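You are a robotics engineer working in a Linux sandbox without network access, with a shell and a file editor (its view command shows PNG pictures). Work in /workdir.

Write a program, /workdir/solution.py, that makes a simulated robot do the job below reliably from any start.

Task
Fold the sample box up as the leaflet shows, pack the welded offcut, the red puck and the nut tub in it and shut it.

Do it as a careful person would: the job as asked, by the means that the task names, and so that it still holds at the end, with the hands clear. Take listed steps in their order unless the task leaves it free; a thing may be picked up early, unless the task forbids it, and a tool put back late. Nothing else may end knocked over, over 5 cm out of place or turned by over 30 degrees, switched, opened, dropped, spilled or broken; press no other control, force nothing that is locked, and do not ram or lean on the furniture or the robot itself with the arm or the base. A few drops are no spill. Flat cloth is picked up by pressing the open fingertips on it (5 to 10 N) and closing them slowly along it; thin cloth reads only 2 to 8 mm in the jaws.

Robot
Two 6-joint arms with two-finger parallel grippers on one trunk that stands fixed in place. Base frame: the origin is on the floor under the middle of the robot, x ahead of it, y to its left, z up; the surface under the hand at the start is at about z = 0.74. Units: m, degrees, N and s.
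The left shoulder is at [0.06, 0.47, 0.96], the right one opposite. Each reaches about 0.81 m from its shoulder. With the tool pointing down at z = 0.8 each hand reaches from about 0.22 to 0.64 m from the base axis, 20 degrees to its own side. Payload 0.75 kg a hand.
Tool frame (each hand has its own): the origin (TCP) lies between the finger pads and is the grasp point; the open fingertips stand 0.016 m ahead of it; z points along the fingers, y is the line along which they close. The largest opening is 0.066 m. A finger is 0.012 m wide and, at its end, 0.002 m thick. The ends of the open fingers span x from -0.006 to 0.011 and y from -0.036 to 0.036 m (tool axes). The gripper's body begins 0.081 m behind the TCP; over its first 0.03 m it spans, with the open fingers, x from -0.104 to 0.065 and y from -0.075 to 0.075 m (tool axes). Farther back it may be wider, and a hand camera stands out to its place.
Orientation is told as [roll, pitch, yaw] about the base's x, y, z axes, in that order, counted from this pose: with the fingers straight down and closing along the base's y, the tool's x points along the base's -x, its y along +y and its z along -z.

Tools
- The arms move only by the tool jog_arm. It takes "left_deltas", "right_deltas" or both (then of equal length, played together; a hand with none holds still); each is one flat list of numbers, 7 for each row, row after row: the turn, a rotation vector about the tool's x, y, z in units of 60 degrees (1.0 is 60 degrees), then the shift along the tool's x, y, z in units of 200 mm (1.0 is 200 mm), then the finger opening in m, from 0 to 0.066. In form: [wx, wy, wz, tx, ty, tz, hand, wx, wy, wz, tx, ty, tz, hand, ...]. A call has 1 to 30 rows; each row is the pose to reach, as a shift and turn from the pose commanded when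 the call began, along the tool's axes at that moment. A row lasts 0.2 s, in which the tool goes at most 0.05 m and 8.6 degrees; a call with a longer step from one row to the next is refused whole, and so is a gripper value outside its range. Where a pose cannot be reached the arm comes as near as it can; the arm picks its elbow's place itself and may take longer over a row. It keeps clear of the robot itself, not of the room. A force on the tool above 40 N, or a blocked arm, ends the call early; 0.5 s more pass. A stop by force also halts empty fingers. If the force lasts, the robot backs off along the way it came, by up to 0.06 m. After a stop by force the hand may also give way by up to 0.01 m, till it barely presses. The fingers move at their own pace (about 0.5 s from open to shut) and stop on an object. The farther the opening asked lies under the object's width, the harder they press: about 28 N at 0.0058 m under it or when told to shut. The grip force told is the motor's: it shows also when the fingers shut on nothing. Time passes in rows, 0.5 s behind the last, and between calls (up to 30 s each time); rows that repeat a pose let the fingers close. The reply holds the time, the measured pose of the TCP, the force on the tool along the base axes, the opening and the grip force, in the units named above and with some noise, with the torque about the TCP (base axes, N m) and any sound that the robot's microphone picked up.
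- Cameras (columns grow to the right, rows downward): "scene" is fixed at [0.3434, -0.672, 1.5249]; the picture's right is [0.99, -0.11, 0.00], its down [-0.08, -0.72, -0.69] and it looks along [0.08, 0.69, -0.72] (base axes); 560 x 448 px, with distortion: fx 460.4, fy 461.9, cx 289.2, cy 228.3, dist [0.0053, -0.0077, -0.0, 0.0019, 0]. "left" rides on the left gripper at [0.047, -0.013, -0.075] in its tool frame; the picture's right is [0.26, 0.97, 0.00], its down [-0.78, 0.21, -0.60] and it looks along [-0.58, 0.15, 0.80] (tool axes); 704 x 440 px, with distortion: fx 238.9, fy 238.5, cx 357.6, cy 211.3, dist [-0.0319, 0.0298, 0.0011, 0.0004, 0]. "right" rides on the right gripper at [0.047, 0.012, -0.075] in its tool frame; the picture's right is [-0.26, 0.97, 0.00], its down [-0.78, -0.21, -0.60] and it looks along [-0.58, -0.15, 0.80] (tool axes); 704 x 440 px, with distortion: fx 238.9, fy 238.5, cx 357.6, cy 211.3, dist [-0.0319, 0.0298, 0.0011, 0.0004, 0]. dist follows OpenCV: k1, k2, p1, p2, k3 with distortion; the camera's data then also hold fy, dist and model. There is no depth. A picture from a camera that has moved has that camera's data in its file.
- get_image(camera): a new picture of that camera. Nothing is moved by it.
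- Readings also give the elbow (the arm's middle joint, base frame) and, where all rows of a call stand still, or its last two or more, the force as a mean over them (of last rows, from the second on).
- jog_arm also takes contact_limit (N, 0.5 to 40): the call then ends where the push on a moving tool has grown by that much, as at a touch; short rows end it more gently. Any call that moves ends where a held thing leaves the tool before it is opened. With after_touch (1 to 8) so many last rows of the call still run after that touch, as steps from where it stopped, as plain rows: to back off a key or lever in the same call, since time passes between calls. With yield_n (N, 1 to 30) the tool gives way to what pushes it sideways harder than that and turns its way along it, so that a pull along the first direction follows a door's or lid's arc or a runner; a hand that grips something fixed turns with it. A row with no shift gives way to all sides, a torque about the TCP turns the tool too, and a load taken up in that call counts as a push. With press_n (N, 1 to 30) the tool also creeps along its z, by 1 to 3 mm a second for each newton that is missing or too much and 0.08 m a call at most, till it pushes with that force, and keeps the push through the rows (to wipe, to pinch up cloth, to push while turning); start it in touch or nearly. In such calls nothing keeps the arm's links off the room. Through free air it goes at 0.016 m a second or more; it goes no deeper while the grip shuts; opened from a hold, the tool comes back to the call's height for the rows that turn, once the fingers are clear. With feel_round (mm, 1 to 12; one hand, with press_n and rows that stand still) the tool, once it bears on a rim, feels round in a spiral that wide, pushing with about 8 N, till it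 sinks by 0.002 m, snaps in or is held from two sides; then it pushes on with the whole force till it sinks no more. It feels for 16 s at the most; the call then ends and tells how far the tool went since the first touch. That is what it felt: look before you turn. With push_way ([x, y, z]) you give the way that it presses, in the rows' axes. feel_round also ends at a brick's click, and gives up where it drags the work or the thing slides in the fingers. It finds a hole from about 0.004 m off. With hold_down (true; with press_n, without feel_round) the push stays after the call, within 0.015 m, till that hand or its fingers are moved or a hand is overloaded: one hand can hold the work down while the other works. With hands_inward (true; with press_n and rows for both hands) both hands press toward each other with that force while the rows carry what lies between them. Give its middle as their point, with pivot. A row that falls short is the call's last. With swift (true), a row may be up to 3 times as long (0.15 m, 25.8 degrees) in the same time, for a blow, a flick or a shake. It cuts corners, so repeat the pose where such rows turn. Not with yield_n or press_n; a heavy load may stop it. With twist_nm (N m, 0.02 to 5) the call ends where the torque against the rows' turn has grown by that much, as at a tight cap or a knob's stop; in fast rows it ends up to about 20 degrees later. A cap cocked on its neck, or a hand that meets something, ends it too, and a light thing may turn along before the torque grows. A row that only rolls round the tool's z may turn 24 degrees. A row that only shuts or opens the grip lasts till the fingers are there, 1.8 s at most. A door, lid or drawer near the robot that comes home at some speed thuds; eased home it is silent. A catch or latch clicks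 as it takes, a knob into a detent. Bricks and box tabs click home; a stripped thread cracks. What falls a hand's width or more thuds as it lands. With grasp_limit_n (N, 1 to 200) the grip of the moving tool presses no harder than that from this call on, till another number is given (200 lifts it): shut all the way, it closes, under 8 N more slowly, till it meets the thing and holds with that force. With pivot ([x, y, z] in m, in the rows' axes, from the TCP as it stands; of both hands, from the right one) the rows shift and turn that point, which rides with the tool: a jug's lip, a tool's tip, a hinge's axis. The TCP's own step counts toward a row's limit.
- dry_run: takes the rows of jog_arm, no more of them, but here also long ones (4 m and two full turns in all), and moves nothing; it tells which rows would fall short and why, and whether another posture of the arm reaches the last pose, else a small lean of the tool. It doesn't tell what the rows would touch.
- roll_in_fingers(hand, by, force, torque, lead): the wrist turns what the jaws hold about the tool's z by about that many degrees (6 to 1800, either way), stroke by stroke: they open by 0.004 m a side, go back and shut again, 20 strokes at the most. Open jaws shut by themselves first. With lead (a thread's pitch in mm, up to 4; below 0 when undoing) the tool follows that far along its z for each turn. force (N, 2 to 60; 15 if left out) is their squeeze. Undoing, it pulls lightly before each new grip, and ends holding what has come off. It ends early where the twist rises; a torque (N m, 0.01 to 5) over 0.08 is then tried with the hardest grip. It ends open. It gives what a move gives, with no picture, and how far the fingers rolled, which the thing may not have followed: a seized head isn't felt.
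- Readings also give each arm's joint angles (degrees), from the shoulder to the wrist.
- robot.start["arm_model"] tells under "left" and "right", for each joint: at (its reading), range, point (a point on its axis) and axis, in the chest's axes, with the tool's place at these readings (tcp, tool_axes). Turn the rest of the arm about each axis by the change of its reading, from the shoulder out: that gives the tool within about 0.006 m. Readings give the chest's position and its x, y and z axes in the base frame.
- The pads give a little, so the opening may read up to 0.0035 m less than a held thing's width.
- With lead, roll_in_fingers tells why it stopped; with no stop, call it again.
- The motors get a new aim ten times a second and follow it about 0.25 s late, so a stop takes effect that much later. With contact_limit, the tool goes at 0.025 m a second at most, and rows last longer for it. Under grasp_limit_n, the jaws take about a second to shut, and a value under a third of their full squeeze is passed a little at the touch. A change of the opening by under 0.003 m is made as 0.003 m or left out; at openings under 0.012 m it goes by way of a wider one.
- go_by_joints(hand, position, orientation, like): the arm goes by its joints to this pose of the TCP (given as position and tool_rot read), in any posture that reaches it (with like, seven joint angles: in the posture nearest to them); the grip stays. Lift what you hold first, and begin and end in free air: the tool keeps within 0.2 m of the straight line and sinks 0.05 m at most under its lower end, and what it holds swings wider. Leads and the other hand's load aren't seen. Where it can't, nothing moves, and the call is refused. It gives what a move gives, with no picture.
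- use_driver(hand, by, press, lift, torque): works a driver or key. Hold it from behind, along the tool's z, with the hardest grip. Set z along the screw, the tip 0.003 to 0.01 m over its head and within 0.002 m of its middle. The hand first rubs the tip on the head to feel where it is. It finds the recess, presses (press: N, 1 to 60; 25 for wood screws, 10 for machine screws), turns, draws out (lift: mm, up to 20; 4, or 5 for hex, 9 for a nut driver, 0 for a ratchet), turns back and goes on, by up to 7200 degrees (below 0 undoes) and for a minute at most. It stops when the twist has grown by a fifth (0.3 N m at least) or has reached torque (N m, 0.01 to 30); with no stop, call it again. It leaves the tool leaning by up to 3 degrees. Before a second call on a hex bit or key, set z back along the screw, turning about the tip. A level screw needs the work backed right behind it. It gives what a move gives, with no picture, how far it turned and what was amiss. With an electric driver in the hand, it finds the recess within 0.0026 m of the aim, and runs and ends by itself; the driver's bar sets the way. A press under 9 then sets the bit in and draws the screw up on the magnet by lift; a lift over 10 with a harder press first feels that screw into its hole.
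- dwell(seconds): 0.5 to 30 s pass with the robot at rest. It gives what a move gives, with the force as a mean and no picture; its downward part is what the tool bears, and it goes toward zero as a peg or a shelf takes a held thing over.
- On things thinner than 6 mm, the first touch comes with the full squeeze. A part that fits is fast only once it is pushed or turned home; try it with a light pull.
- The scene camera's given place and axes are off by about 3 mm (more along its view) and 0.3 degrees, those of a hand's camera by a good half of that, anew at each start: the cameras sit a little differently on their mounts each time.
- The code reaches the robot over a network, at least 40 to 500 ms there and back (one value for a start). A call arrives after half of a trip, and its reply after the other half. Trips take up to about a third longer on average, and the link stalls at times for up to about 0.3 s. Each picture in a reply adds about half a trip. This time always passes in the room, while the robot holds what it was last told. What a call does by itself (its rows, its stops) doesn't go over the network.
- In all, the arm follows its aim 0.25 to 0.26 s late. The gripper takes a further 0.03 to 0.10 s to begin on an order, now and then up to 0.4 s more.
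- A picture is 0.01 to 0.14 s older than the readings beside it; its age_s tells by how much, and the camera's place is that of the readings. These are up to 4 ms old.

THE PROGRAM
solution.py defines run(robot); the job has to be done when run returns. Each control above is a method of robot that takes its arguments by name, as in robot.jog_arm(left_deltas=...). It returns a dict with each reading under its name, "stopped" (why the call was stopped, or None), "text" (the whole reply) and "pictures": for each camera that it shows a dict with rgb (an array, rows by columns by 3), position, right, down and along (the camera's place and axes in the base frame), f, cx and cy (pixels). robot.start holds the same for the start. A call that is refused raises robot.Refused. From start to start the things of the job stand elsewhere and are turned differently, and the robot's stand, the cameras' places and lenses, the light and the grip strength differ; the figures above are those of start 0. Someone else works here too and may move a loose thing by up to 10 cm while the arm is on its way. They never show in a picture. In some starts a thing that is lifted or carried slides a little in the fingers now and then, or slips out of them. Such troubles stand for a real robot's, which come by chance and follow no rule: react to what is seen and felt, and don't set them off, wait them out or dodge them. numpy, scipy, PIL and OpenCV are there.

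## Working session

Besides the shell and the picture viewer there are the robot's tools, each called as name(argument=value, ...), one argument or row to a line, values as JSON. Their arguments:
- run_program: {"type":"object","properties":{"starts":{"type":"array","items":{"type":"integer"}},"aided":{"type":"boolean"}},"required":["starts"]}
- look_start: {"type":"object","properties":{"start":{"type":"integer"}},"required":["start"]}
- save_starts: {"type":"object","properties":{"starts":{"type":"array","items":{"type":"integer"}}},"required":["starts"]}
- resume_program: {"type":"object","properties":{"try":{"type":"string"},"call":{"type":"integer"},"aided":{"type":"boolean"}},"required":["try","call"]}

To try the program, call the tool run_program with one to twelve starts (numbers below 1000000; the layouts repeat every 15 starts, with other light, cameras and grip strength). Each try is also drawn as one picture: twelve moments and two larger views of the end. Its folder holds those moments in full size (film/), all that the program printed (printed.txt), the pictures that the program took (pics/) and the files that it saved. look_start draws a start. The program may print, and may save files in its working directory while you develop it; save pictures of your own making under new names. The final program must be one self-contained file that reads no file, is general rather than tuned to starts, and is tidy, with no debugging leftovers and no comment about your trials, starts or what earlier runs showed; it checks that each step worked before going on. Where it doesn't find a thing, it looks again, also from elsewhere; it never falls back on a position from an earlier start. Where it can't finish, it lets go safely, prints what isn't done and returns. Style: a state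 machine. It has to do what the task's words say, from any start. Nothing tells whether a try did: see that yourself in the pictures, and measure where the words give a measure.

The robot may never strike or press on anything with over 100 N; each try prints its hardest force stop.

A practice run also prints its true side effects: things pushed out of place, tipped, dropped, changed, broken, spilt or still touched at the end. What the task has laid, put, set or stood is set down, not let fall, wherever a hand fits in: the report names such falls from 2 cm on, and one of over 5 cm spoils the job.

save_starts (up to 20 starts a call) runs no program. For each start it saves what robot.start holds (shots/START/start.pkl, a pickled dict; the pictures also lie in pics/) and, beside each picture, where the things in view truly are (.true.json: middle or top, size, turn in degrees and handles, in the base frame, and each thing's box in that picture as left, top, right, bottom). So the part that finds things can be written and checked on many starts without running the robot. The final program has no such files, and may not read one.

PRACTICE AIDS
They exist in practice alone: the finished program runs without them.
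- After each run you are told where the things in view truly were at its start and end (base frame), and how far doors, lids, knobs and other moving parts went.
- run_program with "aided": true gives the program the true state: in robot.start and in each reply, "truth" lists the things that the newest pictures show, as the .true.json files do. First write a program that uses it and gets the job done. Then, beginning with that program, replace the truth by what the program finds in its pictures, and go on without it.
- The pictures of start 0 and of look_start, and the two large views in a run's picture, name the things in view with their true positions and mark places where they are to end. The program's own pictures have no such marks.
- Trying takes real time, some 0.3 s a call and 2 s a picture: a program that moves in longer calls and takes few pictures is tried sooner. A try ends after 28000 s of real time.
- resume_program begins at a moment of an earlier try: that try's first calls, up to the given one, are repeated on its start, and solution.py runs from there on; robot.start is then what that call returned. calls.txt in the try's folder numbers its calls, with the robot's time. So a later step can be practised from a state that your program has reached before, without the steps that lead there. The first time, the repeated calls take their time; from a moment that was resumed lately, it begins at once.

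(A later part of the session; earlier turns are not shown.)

View /workdir/v/leaf10.png

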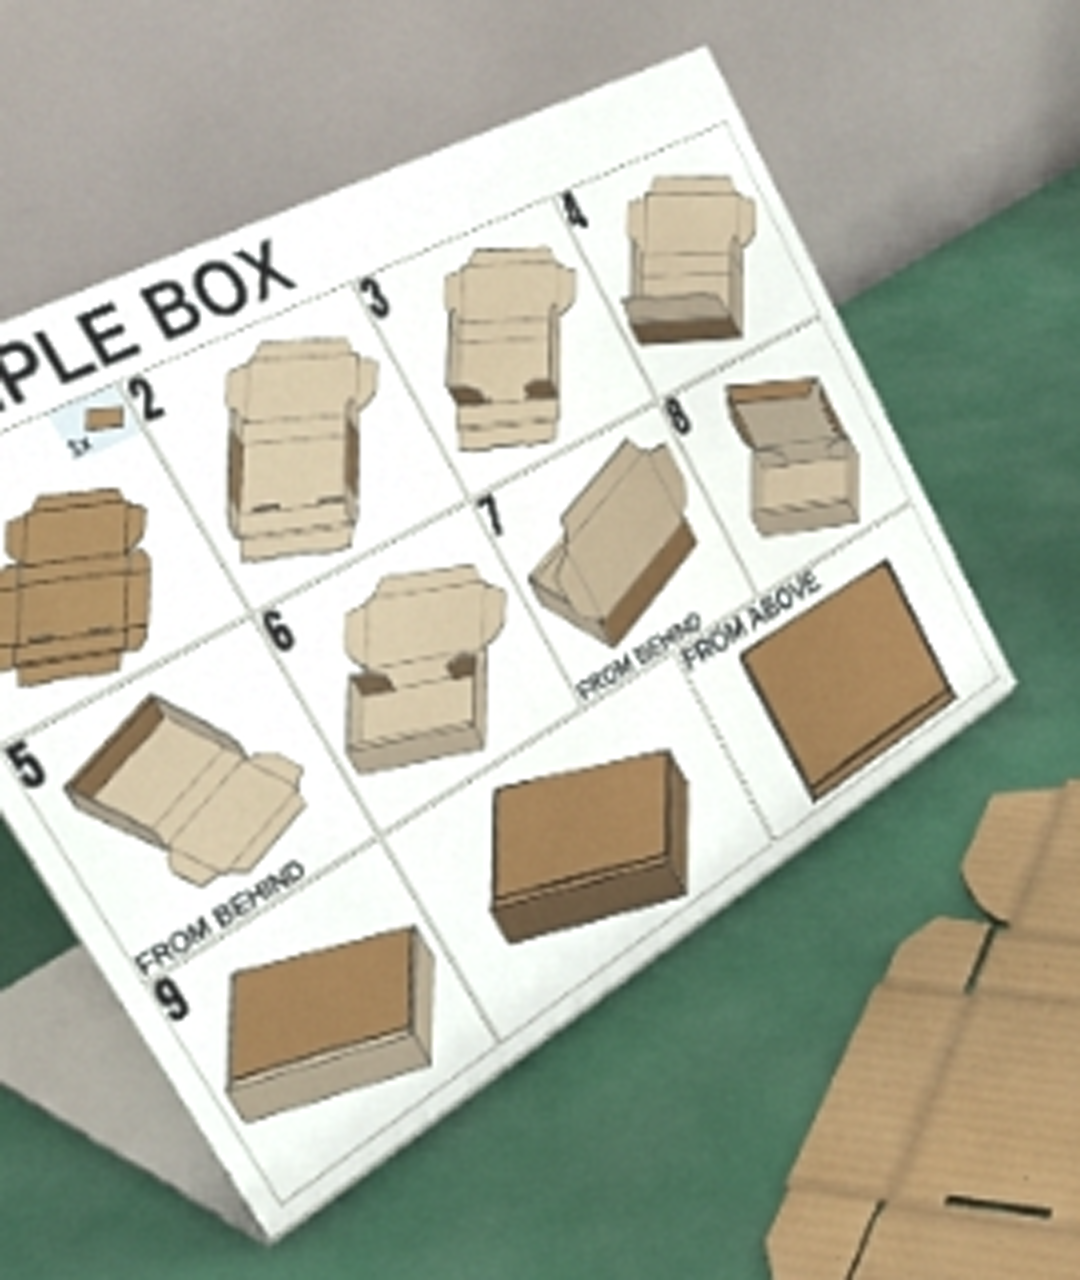

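View /workdir/v/blank10.png

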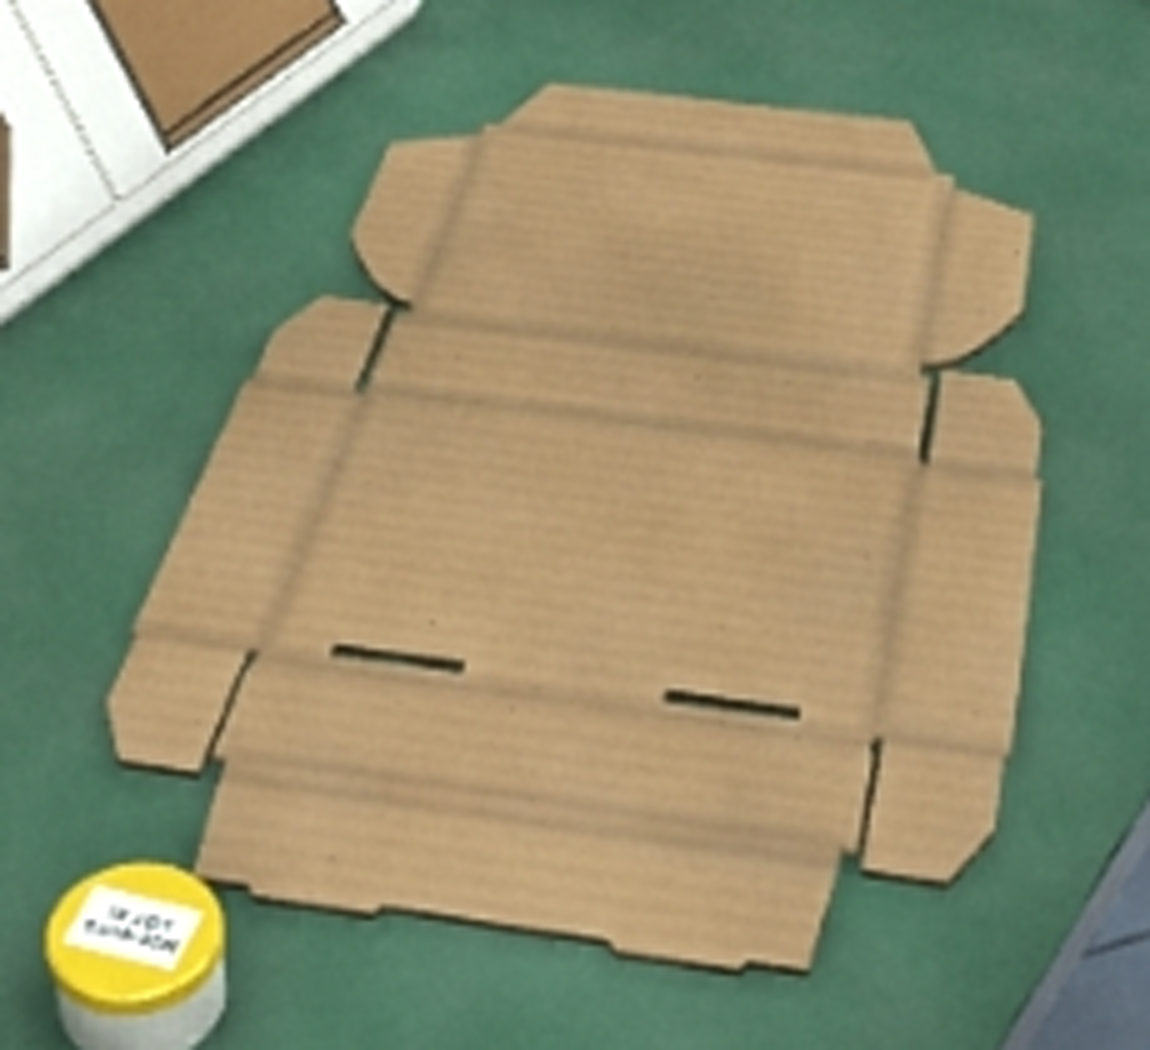

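```bash
cd /workdir; cat > solution.py <<'EOF'
import os, time, pickle
import numpy as np
from scipy.spatial.transform import Rotation as Rot
R0 = np.diag([-1., 1., -1.])
def rot_of(rpy): return Rot.from_euler('xyz', rpy, degrees=True).as_matrix() @ R0
def rpy_of(R): return Rot.from_matrix(R @ R0.T).as_euler('xyz', degrees=True)
def run(robot):
    print(os.getcwd(), os.listdir('.'))
    print([m for m in dir(robot) if not m.startswith('_')])
    print(robot.start.keys())
    t=time.time()
    r = robot.jog_arm(left_deltas=[0,0,0,0,0,0,0.066]*2)
    print(time.time()-t, r.keys(), list(r['pictures'].keys()) if 'pictures' in r else None)
    print(r['text'])
    r = robot.jog_arm(left_deltas=[0,0,0,0,0,0.1,0.066]+[0,0,0,0,0,0.2,0.066]*2)
    print(r['text'])
    r = robot.dry_run(left_deltas=[0,0,0,0,0,0.1,0.066]+[0,0,0,-3,0,0.2,0.066])
    print(r)
    r = robot.go_by_joints(hand='left', position=[0.3,0.35,1.0], orientation=[0,0,0])
    print(r['text'])
    r = robot.go_by_joints(hand='right', position=[0.42,-0.02,0.92], orientation=[0,20,0])
    print(r['text'])
    t=time.time()
    r = robot.get_image(camera='right'); print(time.time()-t, r.keys(), r['text'])
    r = robot.get_image(camera='scene')
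    r = robot.go_by_joints(hand='right', position=[0.6,-0.02,0.93], orientation=[0,-20,-10])
    print(r['text'])
    r = robot.get_image(camera='right')
    r = robot.get_image(camera='scene')
    r = robot.go_by_joints(hand='right', position=[0.4,-0.2,0.9], orientation=[0,0,0])
    r = robot.jog_arm(right_deltas=[0,0,0,0,0,0,0.0]*4)
    print(r['text'])
    r = robot.get_image(camera='right')
    r = robot.get_image(camera='scene')
    print(r.get('truth'))
EOF
```

```text
(no output)
```

run_program(
  starts=[0],
  aided=true,
)

```text
start 0: the program crashed; ended at 4 s after 5 calls; force stops 0; side effects: none; picture: runs/002_start0/film.png
truly, at the start (base frame, m): sample box middle [0.497, 0.087, 0.741], turned 167.0 degrees; welded offcut middle [0.389, -0.325, 0.751], turned -49.0 degrees; sample box inside top [0.497, 0.086, 0.743], turned 167.0 degrees; red puck middle [0.405, -0.226, 0.75], turned 108.0 degrees; nut tub middle [0.389, 0.312, 0.753], turned -104.0 degrees; sample box right lid wing middle [0.374, -0.041, 0.741], turned to 0.0 degrees (shut 90.0, open 0.0); sample box lid flap middle [0.45, -0.126, 0.741], turned to 0.0 degrees (shut 90.0, open 0.0); sample box right side middle [0.397, 0.11, 0.741], turned to 0.0 degrees (shut 90.0, open 0.0); sample box right back ear middle [0.381, 0.035, 0.741], turned to 0.0 degrees (shut 90.0, open 0.0); sample box lid middle [0.465, -0.059, 0.741], turned to -0.0 degrees (shut 90.0, open 0.0); sample box right front ear middle [0.415, 0.186, 0.741], turned to -0.0 degrees (shut 90.0, open 0.0); sample box back wall middle [0.481, 0.012, 0.741], turned to -0.0 degrees (shut 90.0, open 0.0); sample box left lid wing middle [0.555, -0.082, 0.741], turned to 0.0 degrees (shut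 90.0, open 0.0); sample box front wall middle [0.514, 0.163, 0.741], turned to -0.0 degrees (shut 90.0, open 0.0); sample box wall top middle [0.519, 0.185, 0.741], turned to -0.0 degrees (shut 90.0, open 0.0); sample box inner wall middle [0.524, 0.206, 0.741], turned to 0.0 degrees (shut 90.0, open 0.0)
truly, at the end (base frame, m): sample box middle [0.497, 0.087, 0.741], turned 167.0 degrees; welded offcut middle [0.389, -0.325, 0.751], turned -49.0 degrees; sample box inside top [0.497, 0.086, 0.743], turned 167.0 degrees; red puck middle [0.405, -0.226, 0.75], turned 108.0 degrees; nut tub middle [0.389, 0.312, 0.753], turned -104.0 degrees; sample box right front ear middle [0.415, 0.186, 0.741], turned to -0.0 degrees (shut 90.0, open 0.0); sample box right lid wing middle [0.374, -0.041, 0.741], turned to 0.0 degrees (shut 90.0, open 0.0); sample box lid flap middle [0.45, -0.126, 0.741], turned to 0.0 degrees (shut 90.0, open 0.0); sample box lid middle [0.465, -0.059, 0.741], turned to -0.0 degrees (shut 90.0, open 0.0); sample box right side middle [0.397, 0.11, 0.741], turned to 0.0 degrees (shut 90.0, open 0.0); sample box inner wall middle [0.524, 0.206, 0.741], turned to 0.0 degrees (shut 90.0, open 0.0); sample box right back ear middle [0.381, 0.035, 0.741], turned to 0.0 degrees (shut 90.0, open 0.0); sample box wall top middle [0.519, 0.185, 0.741], turned to -0.0 degrees (shut 90.0, open 0.0); sample box front wall middle [0.514, 0.163, 0.741], turned to -0.0 degrees (shut 90.0, open 0.0); sample box back wall middle [0.481, 0.012, 0.741], turned to -0.0 degrees (shut 90.0, open 0.0); sample box left lid wing middle [0.555, -0.082, 0.741], turned to 0.0 degrees (shut 90.0, open 0.0)
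truly, parts that move: sample box right lid wing turns from 90 (shut) to 0 (open) degrees: 0 at the start, 0 to 0 on the way, 0 at the end; sample box lid flap turns from 90 (shut) to 0 (open) degrees: 0 at the start, 0 to 0 on the way, 0 at the end; sample box right side turns from 90 (shut) to 0 (open) degrees: 0 at the start, 0 to 0 on the way, 0 at the end; sample box right back ear turns from 90 (shut) to 0 (open) degrees: 0 at the start, 0 to 0 on the way, 0 at the end; sample box lid turns from 90 (shut) to 0 (open) degrees: -0 at the start, -0 to -0 on the way, -0 at the end; sample box right front ear turns from 90 (shut) to 0 (open) degrees: -0 at the start, -0 to -0 on the way, -0 at the end; sample box back wall turns from 90 (shut) to 0 (open) degrees: -0 at the start, -0 to -0 on the way, -0 at the end; sample box left lid wing turns from 90 (shut) to 0 (open) degrees: 0 at the start, 0 to 0 on the way, 0 at the end
'name': 'sample box lid', 'centre': [0.465, -0.059, 0.741], 'moves': 'turns', 'axis': [-0.98, 0.22, 0.0], 'pivot': [0.477, -0.006, 0.741], 'now': -0.0, 'shut_open': [90.0, 0.0]}, {'name': 'sample box back wall', 'centre': [0.481, 0.012, 0.741], 'moves': 'turns', 'axis': [-0.98, 0.22, 0.0], 'pivot': [0.485, 0.03, 0.741], 'now': -0.0, 'shut_open': [90.0, 0.0]}, {'name': 'sample box front wall', 'centre': [0.514, 0.163, 0.741], 'moves': 'turns', 'axis': [0.98, -0.22, 0.0], 'pivot': [0.51, 0.145, 0.741], 'now': -0.0, 'shut_open': [90.0, 0.0]}, {'name': 'sample box wall top', 'centre': [0.519, 0.185, 0.741], 'moves': 'turns', 'axis': [0.98, -0.22, 0.0], 'pivot': [0.518, 0.181, 0.741], 'now': -0.0, 'shut_open': [90.0, 0.0]}, {'name': 'sample box inner wall', 'centre': [0.524, 0.206, 0.741], 'handles': [[0.526, 0.215, 0.741]], 'moves': 'turns', 'axis':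 [0.98, -0.22, 0.0], 'pivot': [0.52, 0.188, 0.741], 'now': 0.0, 'shut_open': [90.0, 0.0]}, {'name': 'sample box left lid wing', 'centre': [0.555, -0.082, 0.741], 'handles': [[0.561, -0.091, 0.741]], 'moves': 'turns', 'axis': [-0.22, -0.98, 0.0], 'pivot': [0.542, -0.077, 0.741], 'now': 0.0, 'shut_open': [90.0, 0.0]}], 'pictures': {}}
time: 3.9
left_position: [0.2995, 0.349, 0.995]
left_tool_rot: [0.5, 1.4, 0.1]
left_force: [9.3, -5.2, 2.3]
left_wrist_torque: [0.02, 0.27, 0.04]
left_opening: 0.0659
left_grasp_force: 0.0
left_joint angles: [26.7, -14.6, 0.0, 118.2, 0.2, 77.9, 26.7]
left_elbow: [0.044, 0.478, 1.265]
right_position: [0.3138, -0.1612, 1.0481]
right_tool_rot: [-0.5, 0.6, 0.2]
right_force: [0.1, -0.6, -0.4]
right_wrist_torque: [-0.05, -0.08, 0.07]
right_opening: 0.0659
right_grasp_force: 0.1
right_joint angles: [50.5, 8.3, 0.0, 81.7, 0.2, 90.7, 50.2]
right_elbow: [0.1251, -0.3911, 1.2481]
chest position: [0.0001, 0.0002, 0.9599]
chest axes: [[1.0, 0.0001, 0.0], [-0.0001, 1.0, 0.0], [0.0, 0.0, 1.0]]
Traceback (most recent call last):
  File "solution.py", line 21, in run
    r = robot.go_by_joints(hand='right', position=[0.42,-0.02,0.92], orientation=[0,20,0])
Refused: it found no way there; nothing moved
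```

```bash
cd /workdir; ls -R runs | head -40; cut -c1-700 runs/002_start0/printed.txt | grep -v "^right_\|^chest" | head -70; cat runs/002_start0/calls.txt | cut -c1-200
```

```text
runs:
002_start0

runs/002_start0:
calls.txt
film
film.png
pics
printed.txt
solution.py

runs/002_start0/film:
00_0s.png
01_0s.png
02_0s.png
03_0s.png
04_0s.png
05_0s.png
06_4s.png
07_4s.png
08_4s.png
09_4s.png
10_4s.png
11_4s.png

runs/002_start0/pics:
000_left.json
000_left.png
000_right.json
000_right.png
000_scene.json
000_scene.png
/workdir/runs/002_start0 ['.link', 'solution.py', 'printed.txt', 'pics']
['Refused', 'start']
dict_keys(['stopped', 'text', 'time', 'left_position', 'left_tool_rot', 'left_force', 'left_wrist_torque', 'left_opening', 'left_grasp_force', 'left_joint angles', 'left_elbow', 'right_position', 'right_tool_rot', 'right_force', 'right_wrist_torque', 'right_opening', 'right_grasp_force', 'right_joint angles', 'right_elbow', 'chest position', 'chest axes', 'truth', 'pictures', 'arm_model'])
0.5263235569000244 dict_keys(['stopped', 'text', 'time', 'left_position', 'left_tool_rot', 'left_force', 'left_mean force', 'left_wrist_torque', 'left_opening', 'left_grasp_force', 'left_joint angles', 'left_elbow', 'right_position', 'right_tool_rot', 'right_force', 'right_mean force', 'right_wrist_torque', 'right_opening', 'right_grasp_force', 'right_joint angles', 'right_elbow', "left joints allow a turn about the tool's z of", 'chest position', 'chest axes', 'truth', 'pictures']) []
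time: 1.0
left_position: [0.2689, 0.1047, 1.0643]
left_tool_rot: [0.7, 0.6, -0.2]
left_force: [0.0, -1.1, 1.1]
left_mean force: [0.68, -1.31, 1.26]
left_wrist_torque: [0.09, -0.08, 0.03]
left_opening: 0.0659
left_grasp_force: 0.0
left_joint angles: [60.2, 12.9, 0.0, 72.3, 0.2, 95.7, 59.9]
left_elbow: [0.122, 0.361, 1.239]
left joints allow a turn about the tool's z of: [230.0, -110.0]
time: 2.2
left_position: [0.2689, 0.1047, 1.0235]
left_tool_rot: [0.9, 0.7, -0.2]
left_force: [4.7, -8.8, 3.9]
left_wrist_torque: [0.33, 0.04, 0.0]
left_opening: 0.0659
left_grasp_force: 0.0
left_joint angles: [60.2, 12.9, 0.0, 80.1, 0.2, 88.1, 59.9]
left_elbow: [0.122, 0.3621, 1.239]
left joints allow a turn about the tool's z of: [230.0, -110.0]
{'stopped': None, 'text': 'left hand would fall short: row 2 (row 2: the arm is stretched; short by 0.393 m and 0.0 degrees; no clear posture reaches the last pose from here)', 'left hand would fall short': 'row 2 (row 2: the arm is stretched; short by 0.393 m and 0.0 degrees; no clear posture reaches the last pose from here)', 'truth': [{'name': 'sample box', 'centre': [0.497, 0.087, 0.741], 'size': [0.168, 0.118, 0.003], 'yaw': 167.0, 'tilt': 0, 'foot_top_z': [0.74, 0.743]}, {'name': 'welded offcut', 'centre': [0.389, -0.325, 0.751], 'size': [0.05, 0.04, 0.022], 'yaw': -49.0, 'tilt': 0, 'foot_top_z': [0.74, 0.762]}, {'name': 'sample box inside', 'top': [0.497, 0.086, 0.743], 'size': [0.141
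time: 3.9
left_position: [0.2995, 0.349, 0.995]
left_tool_rot: [0.5, 1.4, 0.1]
left_force: [9.3, -5.2, 2.3]
left_wrist_torque: [0.02, 0.27, 0.04]
left_opening: 0.0659
left_grasp_force: 0.0
left_joint angles: [26.7, -14.6, 0.0, 118.2, 0.2, 77.9, 26.7]
left_elbow: [0.044, 0.478, 1.265]
Traceback (most recent call last):
  File "solution.py", line 21, in run
    r = robot.go_by_joints(hand='right', position=[0.42,-0.02,0.92], orientation=[0,20,0])
Refused: it found no way there; nothing moved
1 1.0 s jog_arm
2 2.2 s jog_arm
3 2.3 s dry_run
4 3.9 s go_by_joints
```

```bash
mkdir -p /workdir/dev; cd /workdir; cat > dev/lib.py <<'EOF'
import os, time, pickle
import numpy as np, cv2
from scipy.spatial.transform import Rotation as Rot
np.set_printoptions(precision=4, suppress=True, linewidth=200)
R0 = np.diag([-1., 1., -1.])
SH = {'left': np.array([0.06,0.47,0.96]), 'right': np.array([0.06,-0.47,0.96])}
def rot_of(rpy): return Rot.from_euler('xyz', rpy, degrees=True).as_matrix() @ R0
def rpy_of(R): return Rot.from_matrix(R @ R0.T).as_euler('xyz', degrees=True)
def rv(R): return Rot.from_matrix(R).as_rotvec()
def mat(v): return Rot.from_rotvec(v).as_matrix()
def Rz(d): return mat([0,0,np.radians(d)])
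def Ry(d): return mat([0,np.radians(d),0])
def Rx(d): return mat([np.radians(d),0,0])
def unit(v): v=np.asarray(v,float); return v/np.linalg.norm(v)
def tool(heading, lean=0, spin=0):
    """fingers point down, leaned by `lean` toward `heading`; camera on the far/upper side for spin 0"""
    return Rz(heading) @ Ry(-lean) @ R0 @ Rz(spin)
def reach(hand,p,R): return np.linalg.norm(np.asarray(p)-0.1997*R[:,2]-SH[hand])
class Bot:
    def __init__(s, robot):
        s.r=robot; s.last=robot.start; s.n=0; s.log=[]
        s.cmd={h:s.read(h) for h in SH}
        s.open={h:min(0.066,robot.start[h+'_opening']+0.0001) for h in SH}
    def read(s,h): return np.array(s.last[h+'_position']), rot_of(s.last[h+'_tool_rot'])
    def note(s,r):
        s.n+=1
        if 'left_position' in r: s.last=r
        return r
    def joints(s,h,p,R,like=None):
        kw={} if like is None else {'like':list(like)}
        r=s.note(s.r.go_by_joints(hand=h,position=[float(x) for x in p],orientation=[float(x) for x in rpy_of(R)],**kw))
        s.cmd[h]=(np.array(p,float),R); return r
    def move(s,left=None,right=None,step=0.03,turn=7,hold=0,**kw):
        """each: list of (p,R,opening) waypoints, both of same length"""
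        W={h:w for h,w in (('left',left),('right',right)) if w is not None}
        W={h:([w] if isinstance(w,tuple) else w) for h,w in W.items()}
        cur={h:(s.cmd[h][0],s.cmd[h][1],s.open[h]) for h in W}; rows={h:[] for h in W}
        for i in range(len(next(iter(W.values())))):
            nxt={h:tuple(cur[h][k] if (k>=len(W[h][i]) or W[h][i][k] is None) else W[h][i][k] for k in range(3)) for h in W}
            n=max(max(1,int(np.ceil(np.linalg.norm(nxt[h][0]-cur[h][0])/step-1e-6)),int(np.ceil(np.degrees(np.linalg.norm(rv(cur[h][1].T@nxt[h][1])))/turn-1e-6))) for h in W)
            for h in W:
                a,b=cur[h],nxt[h]; w=rv(a[1].T@b[1])
                for k in range(1,n+1): rows[h].append((a[0]+(np.asarray(b[0])-a[0])*k/n,a[1]@mat(w*k/n),a[2]+(b[2]-a[2])*k/n))
            cur={h:(np.asarray(nxt[h][0],float),nxt[h][1],nxt[h][2]) for h in W}
        for h in W: rows[h]+= [rows[h][-1]]*hold
        N=len(rows[h])
        for i in range(0,N,30):
            args={}
            for h in W:
                p0,Rc=s.cmd[h]; f=[]
                for p,R,o in rows[h][i:i+30]: f+= list(np.degrees(rv(Rc.T@R))/60)+list(Rc.T@(p-p0)/0.2)+[min(0.066,max(0,o))]
                args[h+'_deltas']=[float(x) for x in f]
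            r=s.note(s.r.jog_arm(**args,**kw))
            for h in W:
                e=rows[h][i:i+30][-1]; s.cmd[h]=(e[0],e[1]); s.open[h]=e[2]
            if r['stopped']:
                print('STOPPED',r['stopped'])
                for h in W: s.cmd[h]=s.read(h)
                break
        return r
    def show(s,h,tag=''):
        p,R=s.read(h); c,Rc=s.cmd[h]
        print(f"[{s.n}] {tag} {h} p={p} err={((p-c)*1000).round(1)} rerr={np.degrees(rv(R@Rc.T)).round(1)} F={s.last[h+'_force']} o={s.last[h+'_opening']} g={s.last[h+'_grasp_force']}")
    def pic(s,cam,name=None):
        r=s.note(s.r.get_image(camera=cam)); p=r['pictures'][cam]
        d={'cam':cam,'pic':p,'read':{k:v for k,v in s.last.items() if k not in('pictures','text','truth')},'truth':r.get('truth'),'cmd':dict(s.cmd)}
        pickle.dump(d,open(f'shot_{name or s.n}_{cam}.pkl','wb'))
        return p
    def truth(s): return {t['name'].replace('sample box ',''):t for t in s.last.get('truth',[])}
    def angles(s,tag=''):
        T=s.truth(); print('   ',tag,{k:v['now'] for k,v in T.items() if 'now' in v and abs(v['now'])>0.5}, [T[k] and (T[k]['centre'],T[k]['yaw'],T[k]['tilt']) for k in ('sample box',) if k in T])
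EOF
cat > solution.py <<'EOF'
import sys; sys.path.insert(0,'/workdir/dev')
from lib import *
def run(robot):
    t0=time.time()
    b=Bot(robot)
    b.joints('right',[0.3,-0.4,1.0],tool(10))
    k=0
    for p,R in [([0.42,0.16,0.90],tool(-40,0)),([0.42,0.16,0.84],tool(-40,0)),([0.46,0.12,0.80],tool(-40,10)),([0.40,0.05,0.85],tool(-50,15)),([0.44,0.0,0.85],tool(-50,35)),([0.44,0.15,0.85],tool(-40,0,90)),([0.44,0.15,0.85],tool(-40,0,-90)),([0.44,0.15,0.85],tool(-40,30,-60)),([0.58,0.12,0.93],tool(-30,30,0))]:
        print(reach('left',p,R))
        b.move(left=(np.array(p),R),hold=1); b.show('left'); b.pic('left',f'{k}'); k+=1
    b.move(left=(np.array([0.40,0.2,0.85]),tool(-40,0),0.0),hold=3); b.show('left'); b.pic('left',f'{k}'); k+=1
    b.pic('scene')
    print(time.time()-t0, b.last['time'])
    print(b.last['text'])
EOF
```

```text
(no output)
```

run_program(
  starts=[0],
  aided=true,
)

```text
start 0: the program ran to its end; ended at 28 s after 22 calls; force stops 0; side effects: none; picture: runs/003_start0/film.png
truly, at the start (base frame, m): sample box middle [0.497, 0.087, 0.741], turned 167.0 degrees; welded offcut middle [0.389, -0.325, 0.751], turned -49.0 degrees; sample box inside top [0.497, 0.086, 0.743], turned 167.0 degrees; red puck middle [0.405, -0.226, 0.75], turned 108.0 degrees; nut tub middle [0.389, 0.312, 0.753], turned -104.0 degrees; sample box right lid wing middle [0.374, -0.041, 0.741], turned to 0.0 degrees (shut 90.0, open 0.0); sample box lid flap middle [0.45, -0.126, 0.741], turned to 0.0 degrees (shut 90.0, open 0.0); sample box right side middle [0.397, 0.11, 0.741], turned to 0.0 degrees (shut 90.0, open 0.0); sample box right back ear middle [0.381, 0.035, 0.741], turned to 0.0 degrees (shut 90.0, open 0.0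); sample box lid middle [0.465, -0.059, 0.741], turned to -0.0 degrees (shut 90.0, open 0.0); sample box right front ear middle [0.415, 0.186, 0.741], turned to -0.0 degrees (shut 90.0, open 0.0); sample box back wall middle [0.481, 0.012, 0.741], turned to -0.0 degrees (shut 90.0, open 0.0); sample box left lid wing middle [0.555, -0.082, 0.741], turned to 0.0 degrees (shut 90.0, open 0.0); sample box front wall middle [0.514, 0.163, 0.741], turned to -0.0 degrees (shut 90.0, open 0.0); sample box wall top middle [0.519, 0.185, 0.741], turned to -0.0 degrees (shut 90.0, open 0.0); sample box inner wall middle [0.524, 0.206, 0.741], turned to 0.0 degrees (shut 90.0, open 0.0)
truly, at the end (base frame, m): sample box middle [0.497, 0.087, 0.741], turned 167.0 degrees; welded offcut middle [0.389, -0.325, 0.751], turned -49.0 degrees; sample box inside top [0.497, 0.086, 0.743], turned 167.0 degrees; red puck middle [0.405, -0.226, 0.75], turned 108.0 degrees; nut tub middle [0.389, 0.312, 0.753], turned -104.0 degrees; sample box right front ear middle [0.415, 0.186, 0.741], turned to -0.0 degrees (shut 90.0, open 0.0); sample box right side middle [0.397, 0.11, 0.741], turned to 0.0 degrees (shut 90.0, open 0.0); sample box front wall middle [0.514, 0.163, 0.741], turned to -0.0 degrees (shut 90.0, open 0.0); sample box wall top middle [0.519, 0.185, 0.741], turned to -0.0 degrees (shut 90.0, open 0.0); sample box inner wall middle [0.524, 0.206, 0.741], turned to 0.0 degrees (shut 90.0, open 0.0); sample box right back ear middle [0.381, 0.035, 0.741], turned to 0.0 degrees (shut 90.0, open 0.0); sample box back wall middle [0.481, 0.012, 0.741], turned to -0.0 degrees (shut 90.0, open 0.0); sample box left front ear middle [0.614, 0.142, 0.741], turned to 0.0 degrees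 (shut 90.0, open 0.0); sample box left side middle [0.598, 0.065, 0.741], turned to 0.0 degrees (shut 90.0, open 0.0); sample box right lid wing middle [0.374, -0.041, 0.741], turned to 0.0 degrees (shut 90.0, open 0.0); sample box lid middle [0.465, -0.059, 0.741], turned to -0.0 degrees (shut 90.0, open 0.0)
truly, parts that move: sample box right lid wing turns from 90 (shut) to 0 (open) degrees: 0 at the start, 0 to 0 on the way, 0 at the end; sample box lid flap turns from 90 (shut) to 0 (open) degrees: 0 at the start, 0 to 0 on the way, 0 at the end; sample box right side turns from 90 (shut) to 0 (open) degrees: 0 at the start, 0 to 0 on the way, 0 at the end; sample box right back ear turns from 90 (shut) to 0 (open) degrees: 0 at the start, 0 to 0 on the way, 0 at the end; sample box lid turns from 90 (shut) to 0 (open) degrees: -0 at the start, -0 to -0 on the way, -0 at the end; sample box right front ear turns from 90 (shut) to 0 (open) degrees: -0 at the start, -0 to -0 on the way, -0 at the end; sample box back wall turns from 90 (shut) to 0 (open) degrees: -0 at the start, -0 to -0 on the way, -0 at the end; sample box left lid wing turns from 90 (shut) to 0 (open) degrees: 0 at the start, 0 to 0 on the way, 0 at the end
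0.495192982583558
[2]  left p=[0.416  0.1597 0.8995] err=[-4.  -0.3 -0.5] rerr=[0.2 0.5 0.2] F=[-9.3, 8.0, 0.5] o=0.0659 g=0.0
0.48171785310490617
[4]  left p=[0.4198 0.157  0.8442] err=[-0.2 -3.   4.2] rerr=[-0.3 -0.1 -0. ] F=[1.0, -1.5, 4.3] o=0.0659 g=0.1
0.49818881924094927
[6]  left p=[0.4582 0.1228 0.8001] err=[-1.8  2.8  0.1] rerr=[-0.   0.6 -0.1] F=[-9.0, 8.0, 3.9] o=0.0659 g=0.0
0.49567372032568907
[8]  left p=[0.397  0.0515 0.8393] err=[ -3.    1.5 -10.7] rerr=[0.9 0.8 0.1] F=[8.4, -11.2, -5.5] o=0.0659 g=0.0
0.4928026927811514
[10]  left p=[ 0.4402 -0.0013  0.8544] err=[ 0.2 -1.3  4.4] rerr=[-0.3 -0.1 -0. ] F=[0.1, 0.7, 4.7] o=0.0659 g=0.1
0.5048228303078219
[12]  left p=[0.4349 0.1492 0.8395] err=[ -5.1  -0.8 -10.5] rerr=[0.4 1.5 0.4] F=[4.3, -4.2, -5.9] o=0.0659 g=0.0
0.5048228303078219
[14]  left p=[0.4379 0.1501 0.843 ] err=[-2.1  0.1 -7. ] rerr=[ 0.5  1.1 -0.5] F=[0.2, -0.1, -4.3] o=0.0659 g=0.1
0.40189971621064763
[16]  left p=[0.4369 0.1488 0.8419] err=[-3.1 -1.2 -8.1] rerr=[0.3 1.  0.2] F=[9.6, -9.3, -5.3] o=0.0659 g=0.0
0.5462822819580218
[18]  left p=[0.5763 0.1183 0.9296] err=[-3.7 -1.7 -0.4] rerr=[-0.4  0.8  0.3] F=[-15.3, 10.8, -1.6] o=0.0659 g=0.0
[20]  left p=[0.4    0.1984 0.843 ] err=[ 0.  -1.6 -7. ] rerr=[0.  0.5 0.4] F=[10.2, -9.1, -5.6] o=0.0 g=20.8
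22.20742130279541 27.9
time: 27.9
left_position: [0.4, 0.1984, 0.843]
left_tool_rot: [-0.3, 0.4, -39.6]
left_force: [10.2, -9.1, -5.6]
left_mean force: [10.77, -8.4, -5.45]
left_wrist_torque: [-0.07, -0.17, -0.02]
left_opening: 0.0
left_grasp_force: 20.8
left_joint angles: [38.5, 25.7, 0.0, 96.8, 0.4, 57.9, -1.3]
left_elbow: [0.2041, 0.3559, 1.204]
right_position: [0.2989, -0.3999, 0.9956]
right_tool_rot: [-0.2, 1.0, 9.7]
right_force: [3.1, 1.0, 0.0]
right_mean force: [3.22, 1.19, -0.35]
right_wrist_torque: [0.03, 0.06, -0.07]
right_opening: 0.0659
right_grasp_force: 0.0
right_joint angles: [16.4, -18.7, 0.0, 121.8, -0.1, 78.0, 6.6]
right_elbow: [0.0219, -0.4811, 1.2631]
left joints allow a turn about the tool's z of: [170.0, -170.0]
chest position: [0.0001, 0.0002, 0.9599]
chest axes: [[1.0, 0.0, 0.0], [0.0, 1.0, 0.0], [0.0, 0.0, 1.0]]
```

```bash
cd /workdir; ls runs/003_start0/pics/*.png; cat > dev/mont.py <<'EOF'
import sys,cv2,numpy as np
out=sys.argv[1]; cols=int(sys.argv[2]); sc=float(sys.argv[3]); fs=sys.argv[4:]
ims=[]
for f in fs:
    im=cv2.imread(f); im=cv2.resize(im,None,fx=sc,fy=sc,interpolation=cv2.INTER_AREA if sc<1 else cv2.INTER_CUBIC)
    cv2.putText(im,f.split('/')[-1][:-4],(5,16),0,0.5,(0,255,255),1); ims.append(im)
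H=max(i.shape[0] for i in ims);W=max(i.shape[1] for i in ims)
ims=[cv2.copyMakeBorder(i,0,H-i.shape[0],0,W-i.shape[1],0) for i in ims]
while len(ims)%cols: ims.append(ims[0]*0)
cv2.imwrite(out,np.vstack([np.hstack(ims[i:i+cols]) for i in range(0,len(ims),cols)]))
EOF
P=runs/003_start0/pics; python3 dev/mont.py v/m.png 2 1 $(ls $P/*.png | grep -v 000_ | sed -n '1p;3p;4p;9p;10p;11p')
```

```text
runs/003_start0/pics/000_left.png
runs/003_start0/pics/000_right.png
runs/003_start0/pics/000_scene.png
runs/003_start0/pics/003_left.png
runs/003_start0/pics/006_left.png
runs/003_start0/pics/008_left.png
runs/003_start0/pics/010_left.png
runs/003_start0/pics/012_left.png
runs/003_start0/pics/015_left.png
runs/003_start0/pics/018_left.png
runs/003_start0/pics/020_left.png
runs/003_start0/pics/022_left.png
runs/003_start0/pics/025_left.png
runs/003_start0/pics/026_scene.png
```

View /workdir/v/m.png

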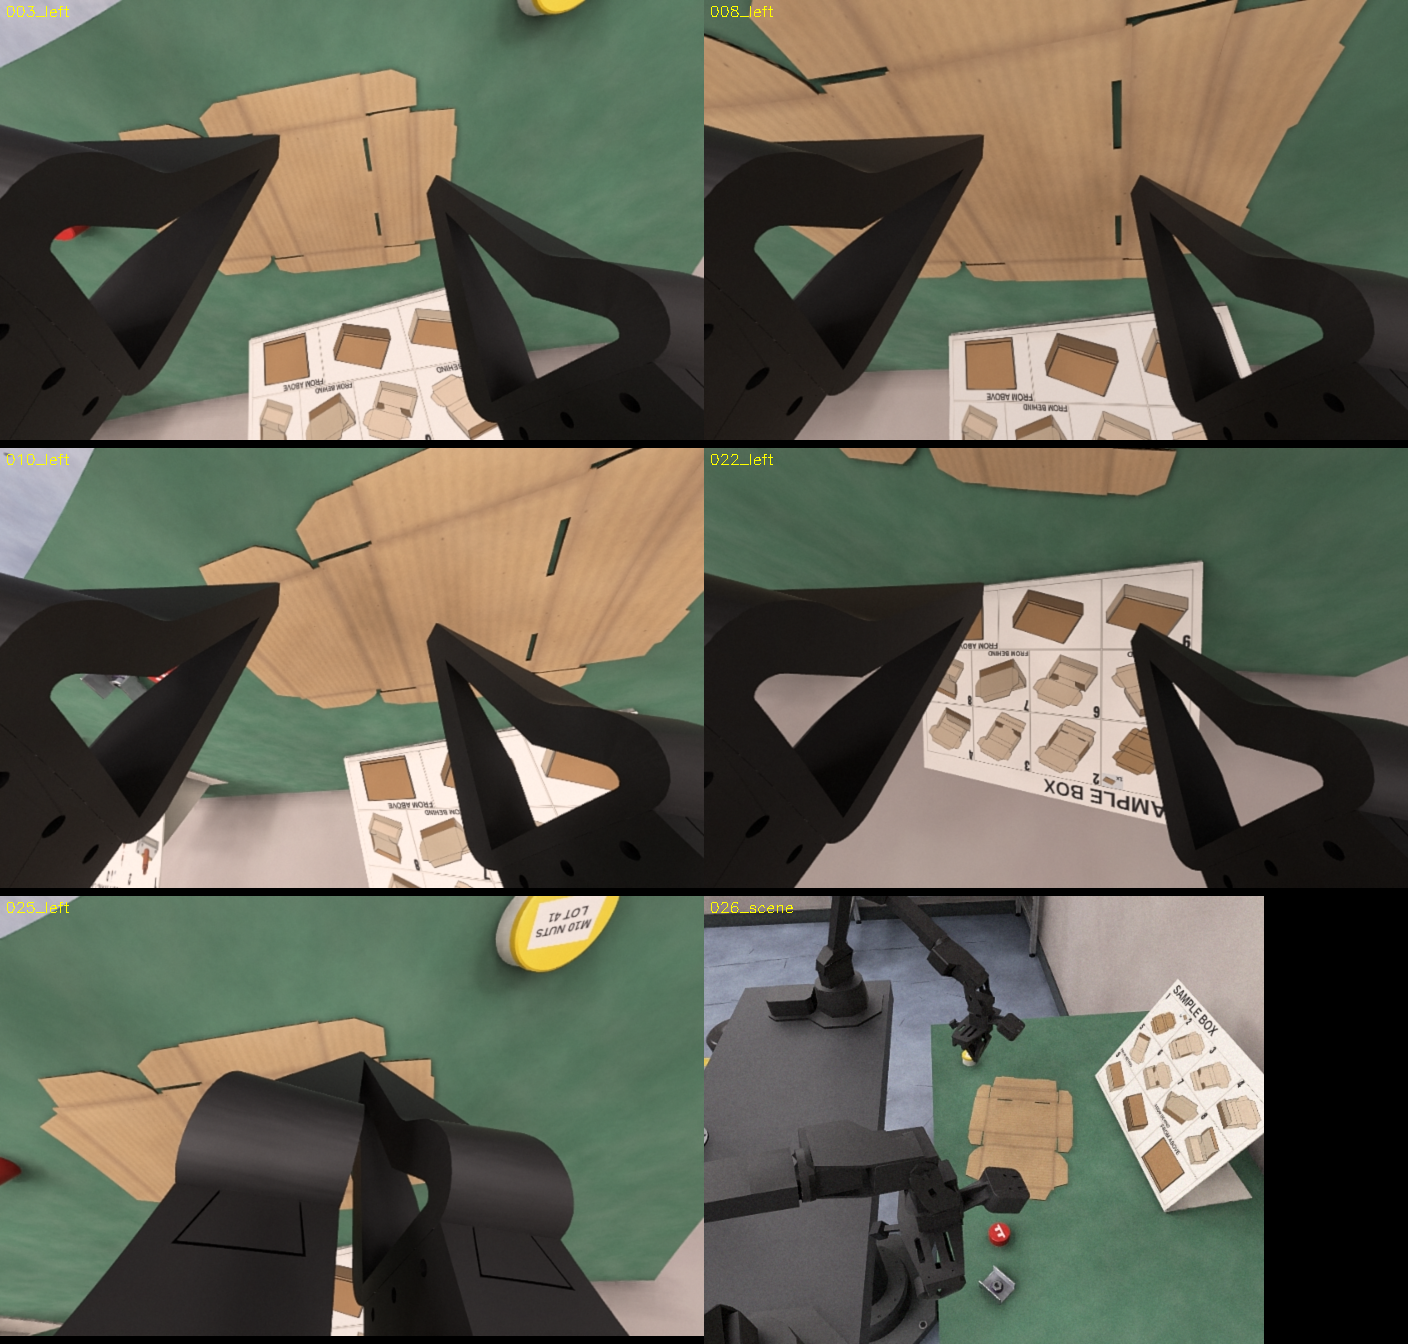

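```bash
cd /workdir; cat > dev/cam.py <<'EOF'
import numpy as np, cv2
from scipy.spatial.transform import Rotation as Rot
class Cam:
    def __init__(s,pic):
        s.rgb=pic['rgb']; s.p=np.array(pic['position'],float)
        M=np.array([pic['right'],pic['down'],pic['along']],float).T
        u,_,vt=np.linalg.svd(M); s.R=u@vt
        s.K=np.array([[pic['f'],0,pic['cx']],[0,pic.get('fy',pic['f']),pic['cy']],[0,0,1.]]); s.d=np.array(pic.get('dist',np.zeros(5)),float)
    def project(s,P,R=None,p=None):
        R=s.R if R is None else R; p=s.p if p is None else p
        c=(np.asarray(P,float)-p)@R; z=np.maximum(c[...,2],1e-4); x=c[...,0]/z; y=c[...,1]/z
        k1,k2,p1,p2,k3=s.d; r2=np.minimum(x*x+y*y,6); g=1+r2*(k1+r2*(k2+r2*k3))
        u=x*g+2*p1*x*y+p2*(r2+2*x*x); v=y*g+p1*(r2+2*y*y)+2*p2*x*y
        return np.stack([s.K[0,0]*u+s.K[0,2],s.K[1,1]*v+s.K[1,2]],-1)
    def rays(s,uv):
        n=cv2.undistortPointsIter(np.asarray(uv,float).reshape(-1,1,2),s.K,s.d,None,None,(3,30,1e-9)).reshape(-1,2)
        return np.c_[n,np.ones(len(n))]@s.R.T
    def onplane(s,uv,z):
        r=s.rays(uv); return s.p+r*((z-s.p[2])/r[:,2])[:,None]
def frame(c,yaw):
    return np.array(c,float), Rot.from_euler('z',yaw,degrees=True).as_matrix()
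def rectify(cam,c,R,z=0.743,x=(-.14,.14),y=(-.16,.25),res=.0003):
    X,Y=np.meshgrid(np.arange(*x,res),np.arange(y[1],y[0],-res))
    P=np.stack([X,Y,0*X],-1)@R.T+[c[0],c[1],z]
    uv=cam.project(P).astype(np.float32)
    return cv2.remap(cam.rgb,uv[...,0],uv[...,1],cv2.INTER_CUBIC)
EOF
python3 -c "
import sys; sys.path.insert(0,'dev')
from cam import *; import pickle
d=pickle.load(open('shots/10/start.pkl','rb')); c=Cam(d['pictures']['scene'])
a=rectify(c,*frame([0.404,0.152,0],-160),res=.0004)
d=pickle.load(open('runs/003_start0/shot_0_left.pkl','rb')); c=Cam(d['pic'])
b=rectify(c,*frame([0.497,0.087,0],167.3),res=.0004)
im=np.hstack([a,b])[...,::-1].copy()
for k in range(2):
  for x in range(-140,140,20): cv2.line(im,(int(k*a.shape[1]+(x+140)/.4),0),(int(k*a.shape[1]+(x+140)/.4),10),(255,255,255)); cv2.putText(im,str(x),(int(k*a.shape[1]+(x+140)/.4),22),0,.35,(255,255,255))
for y in range(-160,250,20): cv2.line(im,(0,int((250-y)/.4)),(10,int((250-y)/.4)),(255,255,255)); cv2.putText(im,str(y),(12,int((250-y)/.4)),0,.35,(255,255,255))
cv2.imwrite('v/m.png',im)
"
```

```text
(no output)
```

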